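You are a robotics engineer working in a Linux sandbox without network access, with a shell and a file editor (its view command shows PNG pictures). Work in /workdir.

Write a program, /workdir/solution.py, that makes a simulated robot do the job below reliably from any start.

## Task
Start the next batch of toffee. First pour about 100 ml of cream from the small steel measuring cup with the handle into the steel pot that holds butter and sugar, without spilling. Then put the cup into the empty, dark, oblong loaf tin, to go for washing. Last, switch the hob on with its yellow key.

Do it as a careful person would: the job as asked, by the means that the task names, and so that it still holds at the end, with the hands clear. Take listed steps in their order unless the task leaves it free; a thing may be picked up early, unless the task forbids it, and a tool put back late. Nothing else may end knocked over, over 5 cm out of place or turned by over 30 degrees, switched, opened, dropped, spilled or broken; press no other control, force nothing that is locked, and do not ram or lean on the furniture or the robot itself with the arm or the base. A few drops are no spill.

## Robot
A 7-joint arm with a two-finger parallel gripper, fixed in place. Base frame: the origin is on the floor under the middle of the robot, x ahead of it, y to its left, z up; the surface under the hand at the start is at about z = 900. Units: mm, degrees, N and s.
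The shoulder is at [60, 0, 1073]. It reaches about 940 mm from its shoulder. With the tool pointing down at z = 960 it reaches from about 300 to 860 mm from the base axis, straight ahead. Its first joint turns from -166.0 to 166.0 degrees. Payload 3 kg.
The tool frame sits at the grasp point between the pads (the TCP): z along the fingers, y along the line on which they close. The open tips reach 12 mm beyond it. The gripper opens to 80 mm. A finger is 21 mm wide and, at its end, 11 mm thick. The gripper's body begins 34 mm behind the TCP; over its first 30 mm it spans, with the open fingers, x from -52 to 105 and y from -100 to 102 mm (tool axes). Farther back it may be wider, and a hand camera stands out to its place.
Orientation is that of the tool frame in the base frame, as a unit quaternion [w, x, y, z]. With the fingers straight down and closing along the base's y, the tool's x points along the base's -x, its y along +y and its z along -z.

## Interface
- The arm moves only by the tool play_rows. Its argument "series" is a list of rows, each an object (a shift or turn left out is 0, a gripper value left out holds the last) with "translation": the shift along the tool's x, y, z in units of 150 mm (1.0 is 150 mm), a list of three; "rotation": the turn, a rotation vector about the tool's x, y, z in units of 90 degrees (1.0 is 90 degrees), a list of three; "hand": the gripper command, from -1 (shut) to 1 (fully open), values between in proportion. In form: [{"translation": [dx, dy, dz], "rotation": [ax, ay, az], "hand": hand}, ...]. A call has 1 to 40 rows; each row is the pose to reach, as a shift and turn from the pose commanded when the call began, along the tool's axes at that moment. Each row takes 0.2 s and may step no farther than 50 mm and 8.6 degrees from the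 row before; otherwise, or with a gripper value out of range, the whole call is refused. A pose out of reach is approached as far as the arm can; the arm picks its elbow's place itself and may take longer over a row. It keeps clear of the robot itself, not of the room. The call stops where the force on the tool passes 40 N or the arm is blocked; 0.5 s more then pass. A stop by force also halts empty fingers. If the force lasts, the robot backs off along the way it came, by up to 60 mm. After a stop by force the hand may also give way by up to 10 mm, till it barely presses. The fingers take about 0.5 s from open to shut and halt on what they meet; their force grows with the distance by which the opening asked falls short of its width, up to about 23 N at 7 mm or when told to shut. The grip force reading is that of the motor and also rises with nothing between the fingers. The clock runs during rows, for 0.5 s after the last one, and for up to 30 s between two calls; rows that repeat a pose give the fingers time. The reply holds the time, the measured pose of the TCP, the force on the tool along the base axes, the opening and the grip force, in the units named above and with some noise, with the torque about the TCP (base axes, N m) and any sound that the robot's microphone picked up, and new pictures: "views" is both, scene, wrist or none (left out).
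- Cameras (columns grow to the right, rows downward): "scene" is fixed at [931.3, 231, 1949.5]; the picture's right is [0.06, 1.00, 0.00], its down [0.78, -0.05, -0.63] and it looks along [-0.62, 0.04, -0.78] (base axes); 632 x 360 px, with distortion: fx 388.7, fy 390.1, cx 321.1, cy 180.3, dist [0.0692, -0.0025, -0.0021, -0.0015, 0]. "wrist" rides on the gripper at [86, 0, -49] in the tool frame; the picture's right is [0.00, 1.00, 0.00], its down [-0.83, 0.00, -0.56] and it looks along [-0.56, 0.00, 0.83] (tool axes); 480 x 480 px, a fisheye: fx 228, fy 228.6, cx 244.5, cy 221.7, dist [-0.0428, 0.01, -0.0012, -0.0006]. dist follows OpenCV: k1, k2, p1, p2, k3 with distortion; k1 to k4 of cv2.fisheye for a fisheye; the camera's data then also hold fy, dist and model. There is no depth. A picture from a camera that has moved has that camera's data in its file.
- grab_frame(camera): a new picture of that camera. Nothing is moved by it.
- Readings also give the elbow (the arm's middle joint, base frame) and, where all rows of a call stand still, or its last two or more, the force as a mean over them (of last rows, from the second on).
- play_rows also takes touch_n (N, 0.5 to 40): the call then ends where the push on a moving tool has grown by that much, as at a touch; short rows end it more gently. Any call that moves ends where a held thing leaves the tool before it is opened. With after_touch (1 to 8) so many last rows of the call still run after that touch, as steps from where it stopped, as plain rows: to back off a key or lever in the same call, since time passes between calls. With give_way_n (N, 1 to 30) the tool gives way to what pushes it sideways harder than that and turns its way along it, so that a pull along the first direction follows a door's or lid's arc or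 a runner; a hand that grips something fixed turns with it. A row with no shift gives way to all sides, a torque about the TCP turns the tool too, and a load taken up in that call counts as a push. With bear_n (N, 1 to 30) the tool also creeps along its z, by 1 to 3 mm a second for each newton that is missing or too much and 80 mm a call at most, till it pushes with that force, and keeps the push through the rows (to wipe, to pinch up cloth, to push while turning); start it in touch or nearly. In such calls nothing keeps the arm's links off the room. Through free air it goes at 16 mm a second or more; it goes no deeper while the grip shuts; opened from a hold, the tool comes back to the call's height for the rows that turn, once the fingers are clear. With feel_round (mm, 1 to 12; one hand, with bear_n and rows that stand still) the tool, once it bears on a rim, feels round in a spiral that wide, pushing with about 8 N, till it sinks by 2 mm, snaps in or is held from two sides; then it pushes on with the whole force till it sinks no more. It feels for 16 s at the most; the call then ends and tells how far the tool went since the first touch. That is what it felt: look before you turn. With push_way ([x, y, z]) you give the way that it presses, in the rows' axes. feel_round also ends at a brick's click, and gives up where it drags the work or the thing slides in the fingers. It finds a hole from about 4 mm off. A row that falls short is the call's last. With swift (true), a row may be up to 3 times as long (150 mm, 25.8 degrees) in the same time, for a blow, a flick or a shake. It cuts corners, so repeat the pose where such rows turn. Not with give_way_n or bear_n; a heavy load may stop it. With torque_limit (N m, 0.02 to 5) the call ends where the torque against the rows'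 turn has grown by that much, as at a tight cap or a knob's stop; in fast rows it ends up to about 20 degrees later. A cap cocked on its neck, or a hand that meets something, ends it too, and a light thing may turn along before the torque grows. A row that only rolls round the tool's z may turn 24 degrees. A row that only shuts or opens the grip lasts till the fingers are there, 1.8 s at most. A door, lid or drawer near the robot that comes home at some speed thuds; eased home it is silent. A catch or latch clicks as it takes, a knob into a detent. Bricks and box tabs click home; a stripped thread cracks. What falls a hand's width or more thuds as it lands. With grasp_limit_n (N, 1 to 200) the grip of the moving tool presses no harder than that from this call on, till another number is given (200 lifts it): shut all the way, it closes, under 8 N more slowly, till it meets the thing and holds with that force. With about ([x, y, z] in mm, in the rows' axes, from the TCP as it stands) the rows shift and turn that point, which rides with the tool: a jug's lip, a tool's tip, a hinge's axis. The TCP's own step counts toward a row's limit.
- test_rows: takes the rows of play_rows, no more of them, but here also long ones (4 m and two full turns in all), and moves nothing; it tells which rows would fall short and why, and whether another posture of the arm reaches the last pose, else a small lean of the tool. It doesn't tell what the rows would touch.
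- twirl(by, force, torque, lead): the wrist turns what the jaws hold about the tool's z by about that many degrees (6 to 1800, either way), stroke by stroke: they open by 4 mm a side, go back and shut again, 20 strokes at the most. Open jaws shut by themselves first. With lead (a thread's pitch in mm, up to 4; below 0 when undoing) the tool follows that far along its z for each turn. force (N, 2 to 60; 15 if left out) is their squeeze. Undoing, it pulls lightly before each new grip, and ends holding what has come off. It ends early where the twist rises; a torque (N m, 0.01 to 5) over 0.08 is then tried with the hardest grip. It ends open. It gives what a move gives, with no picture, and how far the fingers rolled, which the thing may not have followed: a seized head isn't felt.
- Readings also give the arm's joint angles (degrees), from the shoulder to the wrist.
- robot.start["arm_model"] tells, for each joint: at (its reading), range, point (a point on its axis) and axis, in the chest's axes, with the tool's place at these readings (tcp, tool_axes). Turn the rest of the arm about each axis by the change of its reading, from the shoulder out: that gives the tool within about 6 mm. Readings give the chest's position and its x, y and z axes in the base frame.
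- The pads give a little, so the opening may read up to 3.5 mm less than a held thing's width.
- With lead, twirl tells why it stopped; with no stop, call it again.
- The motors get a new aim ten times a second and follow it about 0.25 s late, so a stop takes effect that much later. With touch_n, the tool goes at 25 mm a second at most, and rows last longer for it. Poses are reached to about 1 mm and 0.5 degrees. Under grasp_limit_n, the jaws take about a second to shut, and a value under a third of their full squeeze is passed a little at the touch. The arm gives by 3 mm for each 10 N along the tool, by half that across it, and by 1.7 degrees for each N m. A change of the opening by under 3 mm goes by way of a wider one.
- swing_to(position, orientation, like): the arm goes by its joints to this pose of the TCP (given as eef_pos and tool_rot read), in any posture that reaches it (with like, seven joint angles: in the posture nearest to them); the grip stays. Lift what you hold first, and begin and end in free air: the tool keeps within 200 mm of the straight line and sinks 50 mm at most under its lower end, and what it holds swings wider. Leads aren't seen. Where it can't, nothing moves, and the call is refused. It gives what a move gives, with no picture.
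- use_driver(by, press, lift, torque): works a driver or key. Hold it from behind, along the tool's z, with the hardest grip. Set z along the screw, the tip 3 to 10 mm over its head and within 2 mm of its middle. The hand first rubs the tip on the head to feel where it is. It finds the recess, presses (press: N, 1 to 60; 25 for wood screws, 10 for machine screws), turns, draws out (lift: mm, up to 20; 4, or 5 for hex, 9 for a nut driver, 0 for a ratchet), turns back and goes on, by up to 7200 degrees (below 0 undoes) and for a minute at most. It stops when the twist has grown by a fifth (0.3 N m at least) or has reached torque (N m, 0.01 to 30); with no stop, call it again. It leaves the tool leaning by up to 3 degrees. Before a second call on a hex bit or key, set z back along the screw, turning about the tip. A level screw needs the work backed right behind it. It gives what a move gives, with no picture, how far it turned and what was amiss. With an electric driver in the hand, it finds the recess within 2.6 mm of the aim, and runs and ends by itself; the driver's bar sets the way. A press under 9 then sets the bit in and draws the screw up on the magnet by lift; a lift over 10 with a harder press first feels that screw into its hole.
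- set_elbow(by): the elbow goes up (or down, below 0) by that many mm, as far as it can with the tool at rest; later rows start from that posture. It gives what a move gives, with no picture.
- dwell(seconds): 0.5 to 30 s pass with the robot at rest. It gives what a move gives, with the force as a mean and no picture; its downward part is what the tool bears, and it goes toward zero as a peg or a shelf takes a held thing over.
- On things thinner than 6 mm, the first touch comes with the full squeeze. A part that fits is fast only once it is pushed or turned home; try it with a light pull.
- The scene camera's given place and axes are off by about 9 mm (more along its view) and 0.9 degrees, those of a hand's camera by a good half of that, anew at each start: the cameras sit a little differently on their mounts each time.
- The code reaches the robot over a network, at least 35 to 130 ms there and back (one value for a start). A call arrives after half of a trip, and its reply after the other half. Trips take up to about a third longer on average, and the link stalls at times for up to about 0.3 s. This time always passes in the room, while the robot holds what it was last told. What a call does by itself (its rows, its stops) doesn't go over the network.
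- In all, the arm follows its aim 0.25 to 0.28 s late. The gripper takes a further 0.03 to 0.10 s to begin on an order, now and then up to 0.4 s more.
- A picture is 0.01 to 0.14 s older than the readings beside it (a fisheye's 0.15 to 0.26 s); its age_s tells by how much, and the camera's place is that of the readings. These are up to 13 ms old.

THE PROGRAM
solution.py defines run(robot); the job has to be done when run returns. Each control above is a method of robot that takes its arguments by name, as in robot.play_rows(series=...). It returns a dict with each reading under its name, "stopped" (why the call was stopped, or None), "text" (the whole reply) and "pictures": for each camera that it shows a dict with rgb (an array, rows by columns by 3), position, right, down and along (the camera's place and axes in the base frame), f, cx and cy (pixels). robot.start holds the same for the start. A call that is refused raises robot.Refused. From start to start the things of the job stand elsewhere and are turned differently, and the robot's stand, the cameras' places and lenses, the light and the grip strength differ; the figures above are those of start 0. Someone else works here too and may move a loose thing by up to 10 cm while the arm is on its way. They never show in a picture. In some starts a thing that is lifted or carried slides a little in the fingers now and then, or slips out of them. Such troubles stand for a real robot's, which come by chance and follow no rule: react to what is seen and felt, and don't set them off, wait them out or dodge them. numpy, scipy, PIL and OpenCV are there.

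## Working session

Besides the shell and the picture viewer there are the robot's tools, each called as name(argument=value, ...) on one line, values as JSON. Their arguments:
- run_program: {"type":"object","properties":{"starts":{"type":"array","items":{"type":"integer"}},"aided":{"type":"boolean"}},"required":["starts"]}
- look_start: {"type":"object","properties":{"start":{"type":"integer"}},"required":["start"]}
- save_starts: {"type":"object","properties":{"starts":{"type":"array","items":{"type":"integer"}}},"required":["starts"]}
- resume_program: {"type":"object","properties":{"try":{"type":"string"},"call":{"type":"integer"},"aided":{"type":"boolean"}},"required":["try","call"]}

Start 0 reads:
t: 0.0
eef_pos: [125.0, 311.8, 1452.8]
tool_rot: [0.0, 0.0, 1.0, 0.0]
ft_force: [0.1, 0.2, 0.0]
wrist_torque: [-0.02, 0.0, 0.03]
opening: 80.1
gripper_force: 0.0
joint angles: [65.3, -25.4, 7.3, 84.6, 3.6, 120.6, 73.8]
elbow: [26.9, -52.2, 1393.4]
chest position: [0.1, -0.2, 1073.0]
chest axes: [[1.0, 0.0002, 0.0], [-0.0002, 1.0, 0.0], [0.0, 0.0, 1.0]]
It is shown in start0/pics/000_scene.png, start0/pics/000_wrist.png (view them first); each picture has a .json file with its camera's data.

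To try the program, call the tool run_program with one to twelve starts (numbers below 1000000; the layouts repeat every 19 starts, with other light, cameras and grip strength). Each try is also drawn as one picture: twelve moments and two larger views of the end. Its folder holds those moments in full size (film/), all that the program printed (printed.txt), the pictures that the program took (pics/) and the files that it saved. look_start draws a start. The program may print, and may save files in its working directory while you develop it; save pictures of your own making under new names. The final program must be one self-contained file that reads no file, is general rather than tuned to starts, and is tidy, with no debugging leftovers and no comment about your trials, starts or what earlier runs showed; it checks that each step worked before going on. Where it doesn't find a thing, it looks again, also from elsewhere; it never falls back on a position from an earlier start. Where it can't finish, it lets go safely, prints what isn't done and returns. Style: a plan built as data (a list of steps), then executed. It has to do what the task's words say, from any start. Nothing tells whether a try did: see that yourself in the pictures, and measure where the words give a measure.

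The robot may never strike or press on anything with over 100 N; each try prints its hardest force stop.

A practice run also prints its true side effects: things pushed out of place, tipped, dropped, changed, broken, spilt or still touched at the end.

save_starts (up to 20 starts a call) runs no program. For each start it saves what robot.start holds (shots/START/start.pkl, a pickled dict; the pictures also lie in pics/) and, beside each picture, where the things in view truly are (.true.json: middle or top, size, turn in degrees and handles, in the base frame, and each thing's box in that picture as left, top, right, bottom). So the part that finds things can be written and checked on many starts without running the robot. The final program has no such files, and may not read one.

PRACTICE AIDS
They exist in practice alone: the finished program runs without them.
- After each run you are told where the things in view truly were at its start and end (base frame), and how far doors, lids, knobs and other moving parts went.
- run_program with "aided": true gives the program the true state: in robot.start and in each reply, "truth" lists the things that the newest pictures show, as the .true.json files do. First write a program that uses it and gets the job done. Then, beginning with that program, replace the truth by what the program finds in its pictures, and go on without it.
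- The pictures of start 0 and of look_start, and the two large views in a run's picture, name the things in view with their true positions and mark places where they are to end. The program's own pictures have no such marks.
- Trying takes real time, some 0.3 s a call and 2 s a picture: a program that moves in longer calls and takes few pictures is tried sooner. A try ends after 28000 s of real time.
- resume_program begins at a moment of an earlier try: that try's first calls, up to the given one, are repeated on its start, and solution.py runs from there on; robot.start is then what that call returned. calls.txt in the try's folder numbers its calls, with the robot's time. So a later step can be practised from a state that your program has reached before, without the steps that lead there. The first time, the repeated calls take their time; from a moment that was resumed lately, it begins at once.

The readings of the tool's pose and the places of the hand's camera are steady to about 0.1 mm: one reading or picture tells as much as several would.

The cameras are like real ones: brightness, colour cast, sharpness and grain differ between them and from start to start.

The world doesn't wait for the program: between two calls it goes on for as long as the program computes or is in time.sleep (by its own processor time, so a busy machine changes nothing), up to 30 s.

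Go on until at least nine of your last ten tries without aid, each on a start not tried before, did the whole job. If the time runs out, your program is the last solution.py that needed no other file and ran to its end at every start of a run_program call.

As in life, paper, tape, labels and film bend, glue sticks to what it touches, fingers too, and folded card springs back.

```bash
cd /workdir; ls -laR . | head -50; cat start0/pics/*.json; nproc; python3 -c "import cv2, scipy, numpy; print(cv2.__version__, scipy.__version__, numpy.__version__)"; pip list 2>/dev/null
```

```text
.:
total 16
drwxr-xr-x  4 agent agent 4096 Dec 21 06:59 .
drwxr-xr-x 22 root  root  4096 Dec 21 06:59 ..
drwxr-xr-x  2 agent agent 4096 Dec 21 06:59 pics
drwxr-xr-x  3 agent agent 4096 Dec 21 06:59 start0

./pics:
total 8
drwxr-xr-x 2 agent agent 4096 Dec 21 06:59 .
drwxr-xr-x 4 agent agent 4096 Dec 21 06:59 ..

./start0:
total 12
drwxr-xr-x 3 agent agent 4096 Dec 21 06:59 .
drwxr-xr-x 4 agent agent 4096 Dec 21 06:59 ..
drwxr-xr-x 2 agent agent 4096 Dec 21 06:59 pics

./start0/pics:
total 580
drwxr-xr-x 2 agent agent   4096 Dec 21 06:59 .
drwxr-xr-x 3 agent agent   4096 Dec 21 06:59 ..
-rw-r--r-- 1 agent agent    274 Jan  1  1970 000_scene.json
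-rw-r--r-- 1 agent agent 278992 Jan  1  1970 000_scene.png
-rw-r--r-- 1 agent agent    263 Jan  1  1970 000_wrist.json
-rw-r--r-- 1 agent agent 290926 Jan  1  1970 000_wrist.png
{"position": [931.3, 231.0, 1949.5], "right": [0.0635, 0.998, 0.0], "down": [0.7787, -0.0495, -0.6254], "along": [-0.6242, 0.0397, -0.7803], "f": 388.7, "cx": 321.1, "cy": 180.3, "fy": 390.1, "dist": [0.0692, -0.0025, -0.0021, -0.0015, 0], "model": "radial", "age_s": 0.125}{"position": [39.2, 311.6, 1501.6], "right": [0.0, 1.0, 0.0002], "down": [0.8264, -0.0001, 0.563], "along": [0.563, 0.0002, -0.8264], "f": 228.0, "cx": 244.5, "cy": 221.7, "fy": 228.6, "dist": [-0.0428, 0.01, -0.0012, -0.0006], "model": "fisheye", "age_s": 0.215}2
4.12.0 1.16.1 2.3.5
```

View /workdir/start0/pics/000_scene.png

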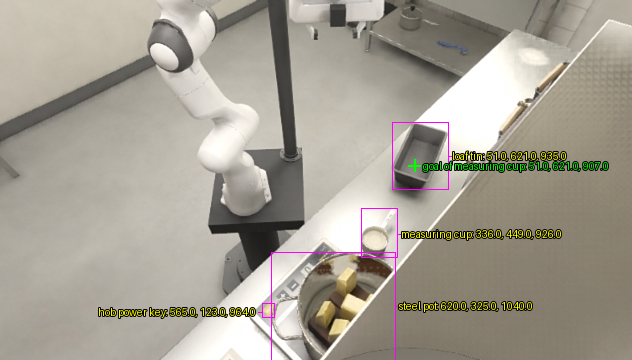

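View /workdir/start0/pics/000_wrist.png

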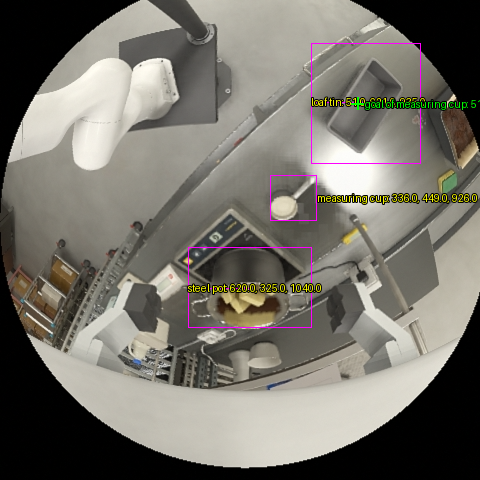

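save_starts(starts=[0,1,2,3,4,5,6,7,8,9,10,11,12,13,14,15,16,17,18])

```text
shots/0: start.pkl, pics/000_scene.true.json, pics/000_wrist.true.json
shots/1: start.pkl, pics/000_scene.true.json, pics/000_wrist.true.json
shots/2: start.pkl, pics/000_scene.true.json, pics/000_wrist.true.json
shots/3: start.pkl, pics/000_scene.true.json, pics/000_wrist.true.json
shots/4: start.pkl, pics/000_scene.true.json, pics/000_wrist.true.json
shots/5: start.pkl, pics/000_scene.true.json, pics/000_wrist.true.json
shots/6: start.pkl, pics/000_scene.true.json, pics/000_wrist.true.json
shots/7: start.pkl, pics/000_scene.true.json, pics/000_wrist.true.json
shots/8: start.pkl, pics/000_scene.true.json, pics/000_wrist.true.json
shots/9: start.pkl, pics/000_scene.true.json, pics/000_wrist.true.json
shots/10: start.pkl, pics/000_scene.true.json, pics/000_wrist.true.json
shots/11: start.pkl, pics/000_scene.true.json, pics/000_wrist.true.json
shots/12: start.pkl, pics/000_scene.true.json, pics/000_wrist.true.json
shots/13: start.pkl, pics/000_scene.true.json, pics/000_wrist.true.json
shots/14: start.pkl, pics/000_scene.true.json, pics/000_wrist.true.json
shots/15: start.pkl, pics/000_scene.true.json, pics/000_wrist.true.json
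shots/16: start.pkl, pics/000_scene.true.json, pics/000_wrist.true.json
shots/17: start.pkl, pics/000_scene.true.json, pics/000_wrist.true.json
shots/18: start.pkl, pics/000_scene.true.json, pics/000_wrist.true.json
```

```bash
cd /workdir; python3 -c "
import pickle,json,numpy as np
from PIL import Image
for s in range(19):
    d=pickle.load(open(f'shots/{s}/start.pkl','rb'))
    print(s,d['eef_pos'],d['tool_rot'],d['joint angles'],d['chest position'],d['pictures']['scene']['position'],d['pictures']['scene']['along'],d['pictures']['scene']['rgb'].shape,d['pictures']['wrist']['rgb'].shape,d['pictures']['wrist']['f'])
    seen={}
    for c in ['scene','wrist']:
        for t in json.load(open(f'shots/{s}/pics/000_{c}.true.json'))['things']:
            seen.setdefault(t['name'],[t,[]])[1].append(c+('*' if 'box' in t else ''))
    for n,(t,c) in seen.items():
        print('    ',n,t['centre'],t.get('size'),t.get('yaw'),t.get('foot_top_z'),t.get('handles'),c)
ims=[pickle.load(open(f'shots/{s}/start.pkl','rb'))['pictures'] for s in range(19)]
for k,(a,b) in enumerate([(0,9),(9,19)]):
    W=Image.new('RGB',(640*3,400*4))
    for i,s in enumerate(range(a,b)):
        W.paste(Image.fromarray(ims[s]['scene']['rgb']),((i%3)*640,(i//3)*400))
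    W.save(f'/tmp/scene{k}.png')
for k,(a,b) in enumerate([(0,12),(12,19)]):
    W=Image.new('RGB',(480*4,480*3))
    for i,s in enumerate(range(a,b)):
        W.paste(Image.fromarray(ims[s]['wrist']['rgb']),((i%4)*480,(i//4)*480))
    W.save(f'/tmp/wrist{k}.png')
"
```

```text
0 [125.0, 311.8, 1452.8] [0.0, 0.0, 1.0, 0.0] [65.3, -25.4, 7.3, 84.6, 3.6, 120.6, 73.8] [0.1, -0.2, 1073.0] [ 931.3  231.  1949.5] [-0.6242  0.0397 -0.7803] (360, 632, 3) (480, 480, 3) 228.0
     measuring cup [336.0, 449.0, 926.0] [165.0, 78.0, 52.0] 142.0 [900.0, 952.0] [[297.0, 478.0, 950.0]] ['scene*', 'wrist*']
     steel pot [620.0, 325.0, 1040.0] [369.0, 245.0, 152.0] -83.0 [964.0, 1116.0] [[599.0, 498.0, 1109.0], [641.0, 152.0, 1109.0]] ['scene*', 'wrist*']
     loaf tin [51.0, 621.0, 935.0] [250.0, 130.0, 70.0] -28.0 [900.0, 970.0] None ['scene*', 'wrist*']
     hob power key [565.0, 123.0, 964.0] None None None [[565.0, 123.0, 965.0]] ['scene*', 'wrist']
1 [234.5, 336.9, 1439.7] [0.0, 0.0, 1.0, 0.0] [60.2, -17.1, 1.7, 80.2, 0.5, 116.9, 62.0] [-0.1, 0.1, 1073.1] [ 885.7 -226.5 1772.8] [-0.435   0.6189 -0.654 ] (360, 632, 3) (480, 480, 3) 228.0
     measuring cup [302.0, 477.0, 926.0] [165.0, 78.0, 52.0] 43.0 [900.0, 952.0] [[337.0, 510.0, 950.0]] ['scene*', 'wrist*']
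     steel pot [690.0, 396.0, 1040.0] [369.0, 245.0, 152.0] -83.0 [964.0, 1116.0] [[669.0, 568.0, 1109.0], [712.0, 223.0, 1109.0]] ['scene*', 'wrist*']
     loaf tin [269.0, 838.0, 935.0] [250.0, 130.0, 70.0] -67.0 [900.0, 970.0] None ['scene*', 'wrist*']
     hob power key [636.0, 194.0, 964.0] None None None [[636.0, 194.0, 965.0]] ['scene*', 'wrist']
2 [-4.0, 485.2, 1324.1] [0.0, 0.0, 1.0, 0.0] [92.6, -9.1, 4.4, 91.4, 0.7, 97.7, 97.0] [-0.0, -0.1, 1073.0] [ 883.5 -612.1 1918. ] [-0.3575  0.7206 -0.5941] (360, 632, 3) (480, 480, 3) 228.0
     measuring cup [392.0, 535.0, 926.0] [165.0, 78.0, 52.0] -48.0 [900.0, 952.0] [[425.0, 498.0, 950.0]] ['scene*', 'wrist*']
     steel pot [620.0, 325.0, 1040.0] [369.0, 245.0, 152.0] -83.0 [964.0, 1116.0] [[599.0, 498.0, 1109.0], [641.0, 152.0, 1109.0]] ['scene*', 'wrist*']
     loaf tin [243.0, 704.0, 935.0] [250.0, 130.0, 70.0] 60.0 [900.0, 970.0] None ['scene*', 'wrist*']
     hob power key [565.0, 123.0, 964.0] None None None [[565.0, 123.0, 965.0]] ['scene*', 'wrist']
3 [447.1, 22.0, 1351.0] [0.0, 0.0, 1.0, 0.0] [0.4, -24.7, 2.0, 102.3, 0.9, 102.5, 2.3] [-0.0, 0.0, 1073.0] [ 296.2 -648.7 1919.6] [ 0.2746  0.5854 -0.7628] (360, 632, 3) (480, 480, 3) 228.0
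     measuring cup [610.0, 183.0, 926.0] [165.0, 78.0, 52.0] 96.0 [900.0, 952.0] [[605.0, 231.0, 950.0]] ['scene*', 'wrist*']
     steel pot [718.0, -209.0, 1040.0] [369.0, 245.0, 152.0] -128.0 [964.0, 1116.0] [[825.0, -71.0, 1109.0], [611.0, -346.0, 1109.0]] ['scene*', 'wrist*']
     loaf tin [828.0, 319.0, 935.0] [250.0, 130.0, 70.0] 172.0 [900.0, 970.0] None ['scene*', 'wrist*']
     hob power key [537.0, -313.0, 964.0] None None None [[537.0, -313.0, 965.0]] ['scene*', 'wrist*']
     butter piece [660.0, -162.0, 1066.0] [30.0, 42.0, 87.0] -180.0 [1022.0, 1109.0] None ['scene*', 'wrist*']
     recipe sheet [819.0, -114.0, 1488.0] None None None None ['scene*', 'wrist']
4 [281.8, 298.6, 1446.2] [0.0, 0.0, 1.0, 0.0] [46.4, -17.5, 4.8, 79.2, 1.6, 118.2, 51.7] [0.0, -0.2, 1072.9] [ 8.5960e+02 -1.0000e-01  2.0381e+03] [-0.4299  0.3144 -0.8463] (360, 632, 3) (480, 480, 3) 228.0
     measuring cup [226.0, 462.0, 926.0] [165.0, 78.0, 52.0] 35.0 [900.0, 952.0] [[266.0, 490.0, 950.0]] ['scene*', 'wrist*']
     steel pot [655.0, 360.0, 1040.0] [369.0, 245.0, 152.0] -83.0 [964.0, 1116.0] [[634.0, 533.0, 1109.0], [676.0, 187.0, 1109.0]] ['scene*', 'wrist*']
     loaf tin [298.0, 857.0, 935.0] [250.0, 130.0, 70.0] 118.0 [900.0, 970.0] None ['scene*', 'wrist*']
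     hob power key [601.0, 159.0, 964.0] None None None [[601.0, 159.0, 965.0]] ['scene*', 'wrist*']
     recipe sheet [659.0, 498.0, 1488.0] None None None None ['scene*', 'wrist*']
     pin magnet [597.0, 548.0, 1608.0] [12.0, 12.0, 16.0] 36.0 [1603.0, 1614.0] None ['scene*', 'wrist']
5 [18.3, 410.3, 1430.3] [0.0, 0.0, 1.0, 0.0] [138.0, -15.5, -31.3, 77.1, -8.8, 115.9, 103.8] [0.1, -0.1, 1073.0] [ 359.7 -329.9 1950.9] [ 0.0483  0.6691 -0.7416] (360, 632, 3) (480, 480, 3) 228.0
     measuring cup [346.0, 275.0, 926.0] [165.0, 78.0, 52.0] -45.0 [900.0, 952.0] [[380.0, 240.0, 950.0]] ['scene*', 'wrist*']
     steel pot [655.0, 360.0, 1040.0] [369.0, 245.0, 152.0] -83.0 [964.0, 1116.0] [[634.0, 533.0, 1109.0], [676.0, 187.0, 1109.0]] ['scene*', 'wrist*']
     loaf tin [238.0, 871.0, 935.0] [250.0, 130.0, 70.0] 111.0 [900.0, 970.0] None ['scene*', 'wrist*']
     hob power key [601.0, 159.0, 964.0] None None None [[601.0, 159.0, 965.0]] ['scene*', 'wrist']
6 [288.5, 347.9, 1357.6] [0.0, 0.0, 1.0, 0.0] [52.4, -19.5, 3.1, 96.6, 1.1, 102.9, 55.6] [0.2, 0.1, 1072.9] [ 874.3 -434.2 1969.2] [-0.3787  0.6295 -0.6784] (360, 632, 3) (480, 480, 3) 228.0
     measuring cup [267.0, 504.0, 926.0] [165.0, 78.0, 52.0] -47.0 [900.0, 952.0] [[300.0, 468.0, 950.0]] ['scene*', 'wrist*']
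     steel pot [620.0, 396.0, 1040.0] [369.0, 245.0, 152.0] -83.0 [964.0, 1116.0] [[599.0, 568.0, 1109.0], [641.0, 223.0, 1109.0]] ['scene*', 'wrist*']
     loaf tin [55.0, 663.0, 935.0] [250.0, 130.0, 70.0] -49.0 [900.0, 970.0] None ['scene*', 'wrist*']
     hob power key [565.0, 194.0, 964.0] None None None [[565.0, 194.0, 965.0]] ['scene*', 'wrist*']
     butter piece [546.0, 388.0, 1066.0] [30.0, 42.0, 87.0] -135.0 [1022.0, 1109.0] None ['scene*', 'scene*', 'scene*', 'wrist*', 'wrist*', 'wrist*']
     recipe sheet [624.0, 534.0, 1488.0] None None None None ['scene*', 'wrist*']
7 [377.1, 15.8, 1443.6] [0.0, 0.0, 1.0, 0.0] [1.8, -26.4, 0.6, 87.5, 0.3, 119.0, 2.5] [-0.1, 0.3, 1073.0] [-281.4  679.4 1802. ] [ 0.6747 -0.2891 -0.6791] (360, 632, 3) (480, 480, 3) 228.0
     measuring cup [393.0, 473.0, 926.0] [165.0, 78.0, 52.0] 156.0 [900.0, 952.0] [[348.0, 493.0, 950.0]] ['scene*', 'wrist*']
     steel pot [691.0, 325.0, 1040.0] [369.0, 245.0, 152.0] -83.0 [964.0, 1116.0] [[669.0, 498.0, 1109.0], [712.0, 152.0, 1109.0]] ['scene*', 'wrist*']
     loaf tin [166.0, 661.0, 935.0] [250.0, 130.0, 70.0] -159.0 [900.0, 970.0] None ['scene*', 'wrist*']
     hob power key [636.0, 123.0, 964.0] None None None [[636.0, 123.0, 965.0]] ['scene*', 'wrist*']
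8 [304.6, 377.7, 1386.8] [0.0, 0.0, 1.0, 0.0] [52.8, -11.0, 3.5, 83.3, 0.7, 107.6, 56.4] [-0.0, 0.1, 1073.0] [9.6880e+02 1.2000e+00 1.9196e+03] [-0.565   0.277  -0.7772] (360, 632, 3) (480, 480, 3) 228.0
     measuring cup [440.0, 649.0, 926.0] [165.0, 78.0, 52.0] -30.0 [900.0, 952.0] [[482.0, 625.0, 950.0]] ['scene*', 'wrist*']
     steel pot [690.0, 325.0, 1040.0] [369.0, 245.0, 152.0] -83.0 [964.0, 1116.0] [[669.0, 498.0, 1109.0], [712.0, 152.0, 1109.0]] ['scene*', 'wrist*']
     loaf tin [137.0, 792.0, 935.0] [250.0, 130.0, 70.0] -134.0 [900.0, 970.0] None ['scene*', 'wrist*']
     hob power key [636.0, 123.0, 964.0] None None None [[636.0, 123.0, 965.0]] ['scene*', 'wrist*']
     recipe sheet [695.0, 463.0, 1488.0] None None None None ['scene*', 'wrist*']
     pin magnet [632.0, 512.0, 1608.0] [12.0, 12.0, 16.0] 36.0 [1603.0, 1614.0] None ['scene*', 'wrist']
9 [270.0, 261.6, 1372.3] [0.0, 0.0, 1.0, 0.0] [38.6, -31.8, 7.5, 103.9, 4.1, 107.7, 46.2] [0.0, 0.1, 1072.9] [ 855.9  882.  1788.5] [-0.2625 -0.6745 -0.6901] (360, 632, 3) (480, 480, 3) 228.0
     measuring cup [490.0, 75.0, 926.0] [165.0, 78.0, 52.0] 49.0 [900.0, 952.0] [[521.0, 112.0, 950.0]] ['scene*', 'wrist*']
     steel pot [718.0, -209.0, 1040.0] [369.0, 245.0, 152.0] -128.0 [964.0, 1116.0] [[825.0, -71.0, 1109.0], [611.0, -346.0, 1109.0]] ['scene*', 'wrist*']
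     loaf tin [667.0, 487.0, 935.0] [250.0, 130.0, 70.0] -17.0 [900.0, 970.0] None ['scene*', 'wrist*']
     hob power key [537.0, -313.0, 964.0] None None None [[537.0, -313.0, 965.0]] ['scene', 'wrist*']
10 [466.5, 159.3, 1402.1] [0.0, 0.0, 1.0, 0.0] [17.0, -11.7, 3.6, 81.5, 0.8, 110.2, 20.7] [0.1, -0.0, 1073.2] [ 172.7 -792.5 1794.5] [ 0.1992  0.7299 -0.6538] (360, 632, 3) (480, 480, 3) 228.0
     measuring cup [361.0, 308.0, 926.0] [165.0, 78.0, 52.0] 173.0 [900.0, 952.0] [[313.0, 314.0, 950.0]] ['scene*', 'wrist*']
     steel pot [518.0, -209.0, 1040.0] [369.0, 245.0, 152.0] -128.0 [964.0, 1116.0] [[625.0, -71.0, 1109.0], [411.0, -346.0, 1109.0]] ['scene*', 'wrist*']
     loaf tin [626.0, 387.0, 935.0] [250.0, 130.0, 70.0] 40.0 [900.0, 970.0] None ['scene*', 'wrist*']
     hob power key [337.0, -313.0, 964.0] None None None [[337.0, -313.0, 965.0]] ['scene*', 'wrist*']
     recipe sheet [619.0, -114.0, 1488.0] None None None None ['scene*', 'wrist*']
     calculator clear key [763.0, -96.0, 1365.0] None None None [[763.0, -96.0, 1367.0]] ['scene*', 'wrist']
     calculator zero key [749.0, -119.0, 1365.0] None None None [[749.0, -119.0, 1367.0]] ['scene*', 'wrist']
     calculator equals key [735.0, -142.0, 1365.0] None None None [[735.0, -142.0, 1367.0]] ['scene*', 'wrist']
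     calculator plus key [720.0, -165.0, 1365.0] None None None [[720.0, -165.0, 1367.0]] ['scene*', 'wrist']
     calculator one key [786.0, -111.0, 1366.0] None None None [[786.0, -111.0, 1368.0]] ['scene*', 'wrist']
     calculator two key [772.0, -134.0, 1366.0] None None None [[772.0, -134.0, 1368.0]] ['scene*', 'wrist']
     spice scale tare key [702.0, -195.0, 1351.0] None None None [[702.0, -195.0, 1352.0]] ['scene*', 'wrist']
     calculator three key [758.0, -156.0, 1366.0] None None None [[758.0, -156.0, 1368.0]] ['scene*', 'wrist']
     calculator minus key [743.0, -179.0, 1366.0] None None None [[743.0, -179.0, 1368.0]] ['scene*', 'wrist']
     flat spice scale [778.0, -145.0, 1342.0] [135.0, 190.0, 18.0] -90.0 [1333.0, 1351.0] None ['scene*', 'wrist']
     calculator four key [809.0, -125.0, 1367.0] None None None [[809.0, -125.0, 1369.0]] ['scene*', 'wrist']
11 [135.0, 359.6, 1383.7] [0.0, 0.0, 1.0, 0.0] [67.1, -25.6, 7.2, 97.3, 3.3, 108.1, 74.6] [0.1, -0.1, 1073.0] [ 584.6 -248.4 1807.8] [-0.2007  0.6757 -0.7093] (360, 632, 3) (480, 480, 3) 228.0
     measuring cup [365.0, 639.0, 926.0] [165.0, 78.0, 52.0] -114.0 [900.0, 952.0] [[345.0, 594.0, 950.0]] ['scene*', 'wrist*']
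     steel pot [620.0, 396.0, 1040.0] [369.0, 245.0, 152.0] -83.0 [964.0, 1116.0] [[599.0, 568.0, 1109.0], [641.0, 223.0, 1109.0]] ['scene*', 'wrist*']
     loaf tin [148.0, 765.0, 935.0] [250.0, 130.0, 70.0] -167.0 [900.0, 970.0] None ['scene*', 'wrist*']
     hob power key [565.0, 194.0, 964.0] None None None [[565.0, 194.0, 965.0]] ['scene*', 'wrist']
12 [444.1, -87.6, 1373.7] [0.0, 0.0, 1.0, 0.0] [-3.1, -22.1, -6.8, 96.1, -2.6, 105.9, -10.1] [-0.2, 0.2, 1073.0] [  -26.7 -1030.   1739.6] [ 0.4301  0.6988 -0.5715] (360, 632, 3) (480, 480, 3) 228.0
     measuring cup [374.0, -248.0, 926.0] [165.0, 78.0, 52.0] -13.0 [900.0, 952.0] [[422.0, -259.0, 950.0]] ['scene*', 'wrist*']
     steel pot [618.0, -509.0, 1040.0] [369.0, 245.0, 152.0] -128.0 [964.0, 1116.0] [[725.0, -371.0, 1109.0], [511.0, -646.0, 1109.0]] ['scene*', 'wrist*']
     loaf tin [702.0, 161.0, 935.0] [250.0, 130.0, 70.0] -154.0 [900.0, 970.0] None ['scene*', 'wrist*']
     hob power key [437.0, -613.0, 964.0] None None None [[437.0, -613.0, 965.0]] ['scene*', 'wrist*']
     recipe sheet [719.0, -414.0, 1488.0] None None None None ['scene*', 'wrist']
13 [463.7, 142.8, 1409.8] [0.0, 0.0, 1.0, 0.0] [16.6, -12.4, 2.3, 80.9, 0.5, 111.5, 19.0] [0.2, 0.0, 1072.9] [ 932.4 -104.4 1915.5] [-0.493   0.3823 -0.7815] (360, 632, 3) (480, 480, 3) 228.0
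     measuring cup [481.0, 525.0, 926.0] [165.0, 78.0, 52.0] -111.0 [900.0, 952.0] [[463.0, 480.0, 950.0]] ['scene*', 'wrist*']
     steel pot [690.0, 325.0, 1040.0] [369.0, 245.0, 152.0] -83.0 [964.0, 1116.0] [[669.0, 498.0, 1109.0], [712.0, 152.0, 1109.0]] ['scene*', 'wrist*']
     loaf tin [308.0, 757.0, 935.0] [250.0, 130.0, 70.0] 44.0 [900.0, 970.0] None ['scene*', 'wrist*']
     hob power key [636.0, 123.0, 964.0] None None None [[636.0, 123.0, 965.0]] ['scene*', 'wrist*']
     recipe sheet [695.0, 463.0, 1488.0] None None None None ['scene*', 'wrist*']
     butter piece [616.0, 317.0, 1066.0] [30.0, 42.0, 87.0] -135.0 [1022.0, 1109.0] None ['scene*', 'scene*', 'wrist*', 'wrist*']
     pin magnet [723.0, 422.0, 1608.0] [12.0, 12.0, 16.0] 62.0 [1603.0, 1614.0] None ['scene*', 'wrist']
14 [88.0, 401.0, 1404.6] [0.0, 0.0, 1.0, 0.0] [64.8, -18.4, 15.2, 86.9, 5.1, 110.9, 81.0] [0.1, 0.1, 1073.0] [ 738.7 -291.5 1842.3] [-0.2904  0.6212 -0.7279] (360, 632, 3) (480, 480, 3) 228.0
     measuring cup [353.0, 360.0, 926.0] [165.0, 78.0, 52.0] 172.0 [900.0, 952.0] [[304.0, 367.0, 950.0]] ['scene*', 'wrist*']
     steel pot [690.0, 325.0, 1040.0] [369.0, 245.0, 152.0] -83.0 [964.0, 1116.0] [[669.0, 498.0, 1109.0], [712.0, 152.0, 1109.0]] ['scene*', 'wrist*']
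     loaf tin [327.0, 694.0, 935.0] [250.0, 130.0, 70.0] -134.0 [900.0, 970.0] None ['scene*', 'wrist*']
     hob power key [636.0, 123.0, 964.0] None None None [[636.0, 123.0, 965.0]] ['scene*', 'wrist']
15 [78.6, 403.0, 1393.2] [0.0, 0.0, 1.0, 0.0] [63.0, -19.7, 17.3, 89.7, 6.1, 109.1, 81.3] [-0.1, 0.1, 1072.9] [  48.8  823.3 1951.8] [ 0.3156 -0.4331 -0.8443] (360, 632, 3) (480, 480, 3) 228.0
     measuring cup [524.0, 491.0, 926.0] [165.0, 78.0, 52.0] 29.0 [900.0, 952.0] [[567.0, 514.0, 950.0]] ['scene*', 'wrist*']
     steel pot [691.0, 325.0, 1040.0] [369.0, 245.0, 152.0] -83.0 [964.0, 1116.0] [[669.0, 498.0, 1109.0], [712.0, 152.0, 1109.0]] ['scene*', 'wrist*']
     loaf tin [246.0, 631.0, 935.0] [250.0, 130.0, 70.0] -86.0 [900.0, 970.0] None ['scene*', 'wrist*']
     hob power key [636.0, 123.0, 964.0] None None None [[636.0, 123.0, 965.0]] ['scene*', 'wrist']
16 [406.3, 153.0, 1388.5] [0.0, 0.0, 1.0, 0.0] [15.2, -23.2, 5.8, 94.6, 2.4, 108.5, 21.2] [-0.1, 0.0, 1073.1] [-454.6  611.3 1874.4] [ 0.7736 -0.0712 -0.6296] (360, 632, 3) (480, 480, 3) 228.0
     measuring cup [259.0, 426.0, 926.0] [165.0, 78.0, 52.0] -65.0 [900.0, 952.0] [[279.0, 382.0, 950.0]] ['scene*', 'wrist*']
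     steel pot [620.0, 396.0, 1040.0] [369.0, 245.0, 152.0] -83.0 [964.0, 1116.0] [[599.0, 568.0, 1109.0], [641.0, 223.0, 1109.0]] ['scene*', 'wrist*']
     loaf tin [259.0, 876.0, 935.0] [250.0, 130.0, 70.0] 9.0 [900.0, 970.0] None ['scene*', 'wrist*']
     hob power key [565.0, 194.0, 964.0] None None None [[565.0, 194.0, 965.0]] ['scene*', 'wrist*']
     butter piece [546.0, 388.0, 1066.0] [30.0, 42.0, 87.0] -135.0 [1022.0, 1109.0] None ['scene*', 'scene*', 'wrist*', 'wrist*']
     hob minus key [505.0, 255.0, 964.0] None None None [[505.0, 255.0, 965.0]] ['scene*', 'wrist*']
     hob plus key [531.0, 228.0, 964.0] None None None [[531.0, 228.0, 965.0]] ['scene*', 'wrist*']
     recipe sheet [624.0, 534.0, 1488.0] None None None None ['scene*', 'wrist*']
17 [359.8, 257.2, 1350.0] [0.0, 0.0, 1.0, 0.0] [33.0, -23.8, 5.3, 101.5, 2.2, 102.2, 38.3] [0.1, -0.2, 1072.9] [-149.  1186.8 1761.5] [ 0.3984 -0.6247 -0.6716] (360, 632, 3) (480, 480, 3) 228.0
     measuring cup [441.0, 701.0, 926.0] [165.0, 78.0, 52.0] 78.0 [900.0, 952.0] [[451.0, 749.0, 950.0]] ['scene*', 'wrist*']
     steel pot [655.0, 431.0, 1040.0] [369.0, 245.0, 152.0] -83.0 [964.0, 1116.0] [[634.0, 604.0, 1109.0], [676.0, 258.0, 1109.0]] ['scene*', 'wrist*']
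     loaf tin [24.0, 769.0, 935.0] [250.0, 130.0, 70.0] 20.0 [900.0, 970.0] None ['scene*', 'wrist*']
     hob power key [601.0, 229.0, 964.0] None None None [[601.0, 229.0, 965.0]] ['scene', 'wrist*']
     butter piece [581.0, 423.0, 1066.0] [30.0, 42.0, 87.0] -135.0 [1022.0, 1109.0] None ['scene*', 'scene*', 'wrist*', 'wrist*']
     hob minus key [540.0, 290.0, 964.0] None None None [[540.0, 290.0, 965.0]] ['scene', 'wrist*']
     hob plus key [567.0, 263.0, 964.0] None None None [[567.0, 263.0, 965.0]] ['scene', 'wrist*']
18 [406.0, 79.3, 1422.4] [0.0, 0.0, 1.0, 0.0] [2.0, -23.5, 6.8, 88.8, 3.0, 114.5, 9.6] [-0.1, 0.0, 1073.0] [-355.2  548.4 1762.6] [ 0.7038 -0.204  -0.6804] (360, 632, 3) (480, 480, 3) 228.0
     measuring cup [309.0, 375.0, 926.0] [165.0, 78.0, 52.0] 40.0 [900.0, 952.0] [[347.0, 407.0, 950.0]] ['scene*', 'wrist*']
     steel pot [620.0, 325.0, 1040.0] [369.0, 245.0, 152.0] -83.0 [964.0, 1116.0] [[599.0, 498.0, 1109.0], [641.0, 152.0, 1109.0]] ['scene*', 'wrist*']
     loaf tin [50.0, 590.0, 935.0] [250.0, 130.0, 70.0] 47.0 [900.0, 970.0] None ['scene*', 'wrist*']
     hob power key [565.0, 123.0, 964.0] None None None [[565.0, 123.0, 965.0]] ['scene*', 'wrist*']
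     recipe sheet [624.0, 463.0, 1488.0] None None None None ['scene*', 'wrist*']
```

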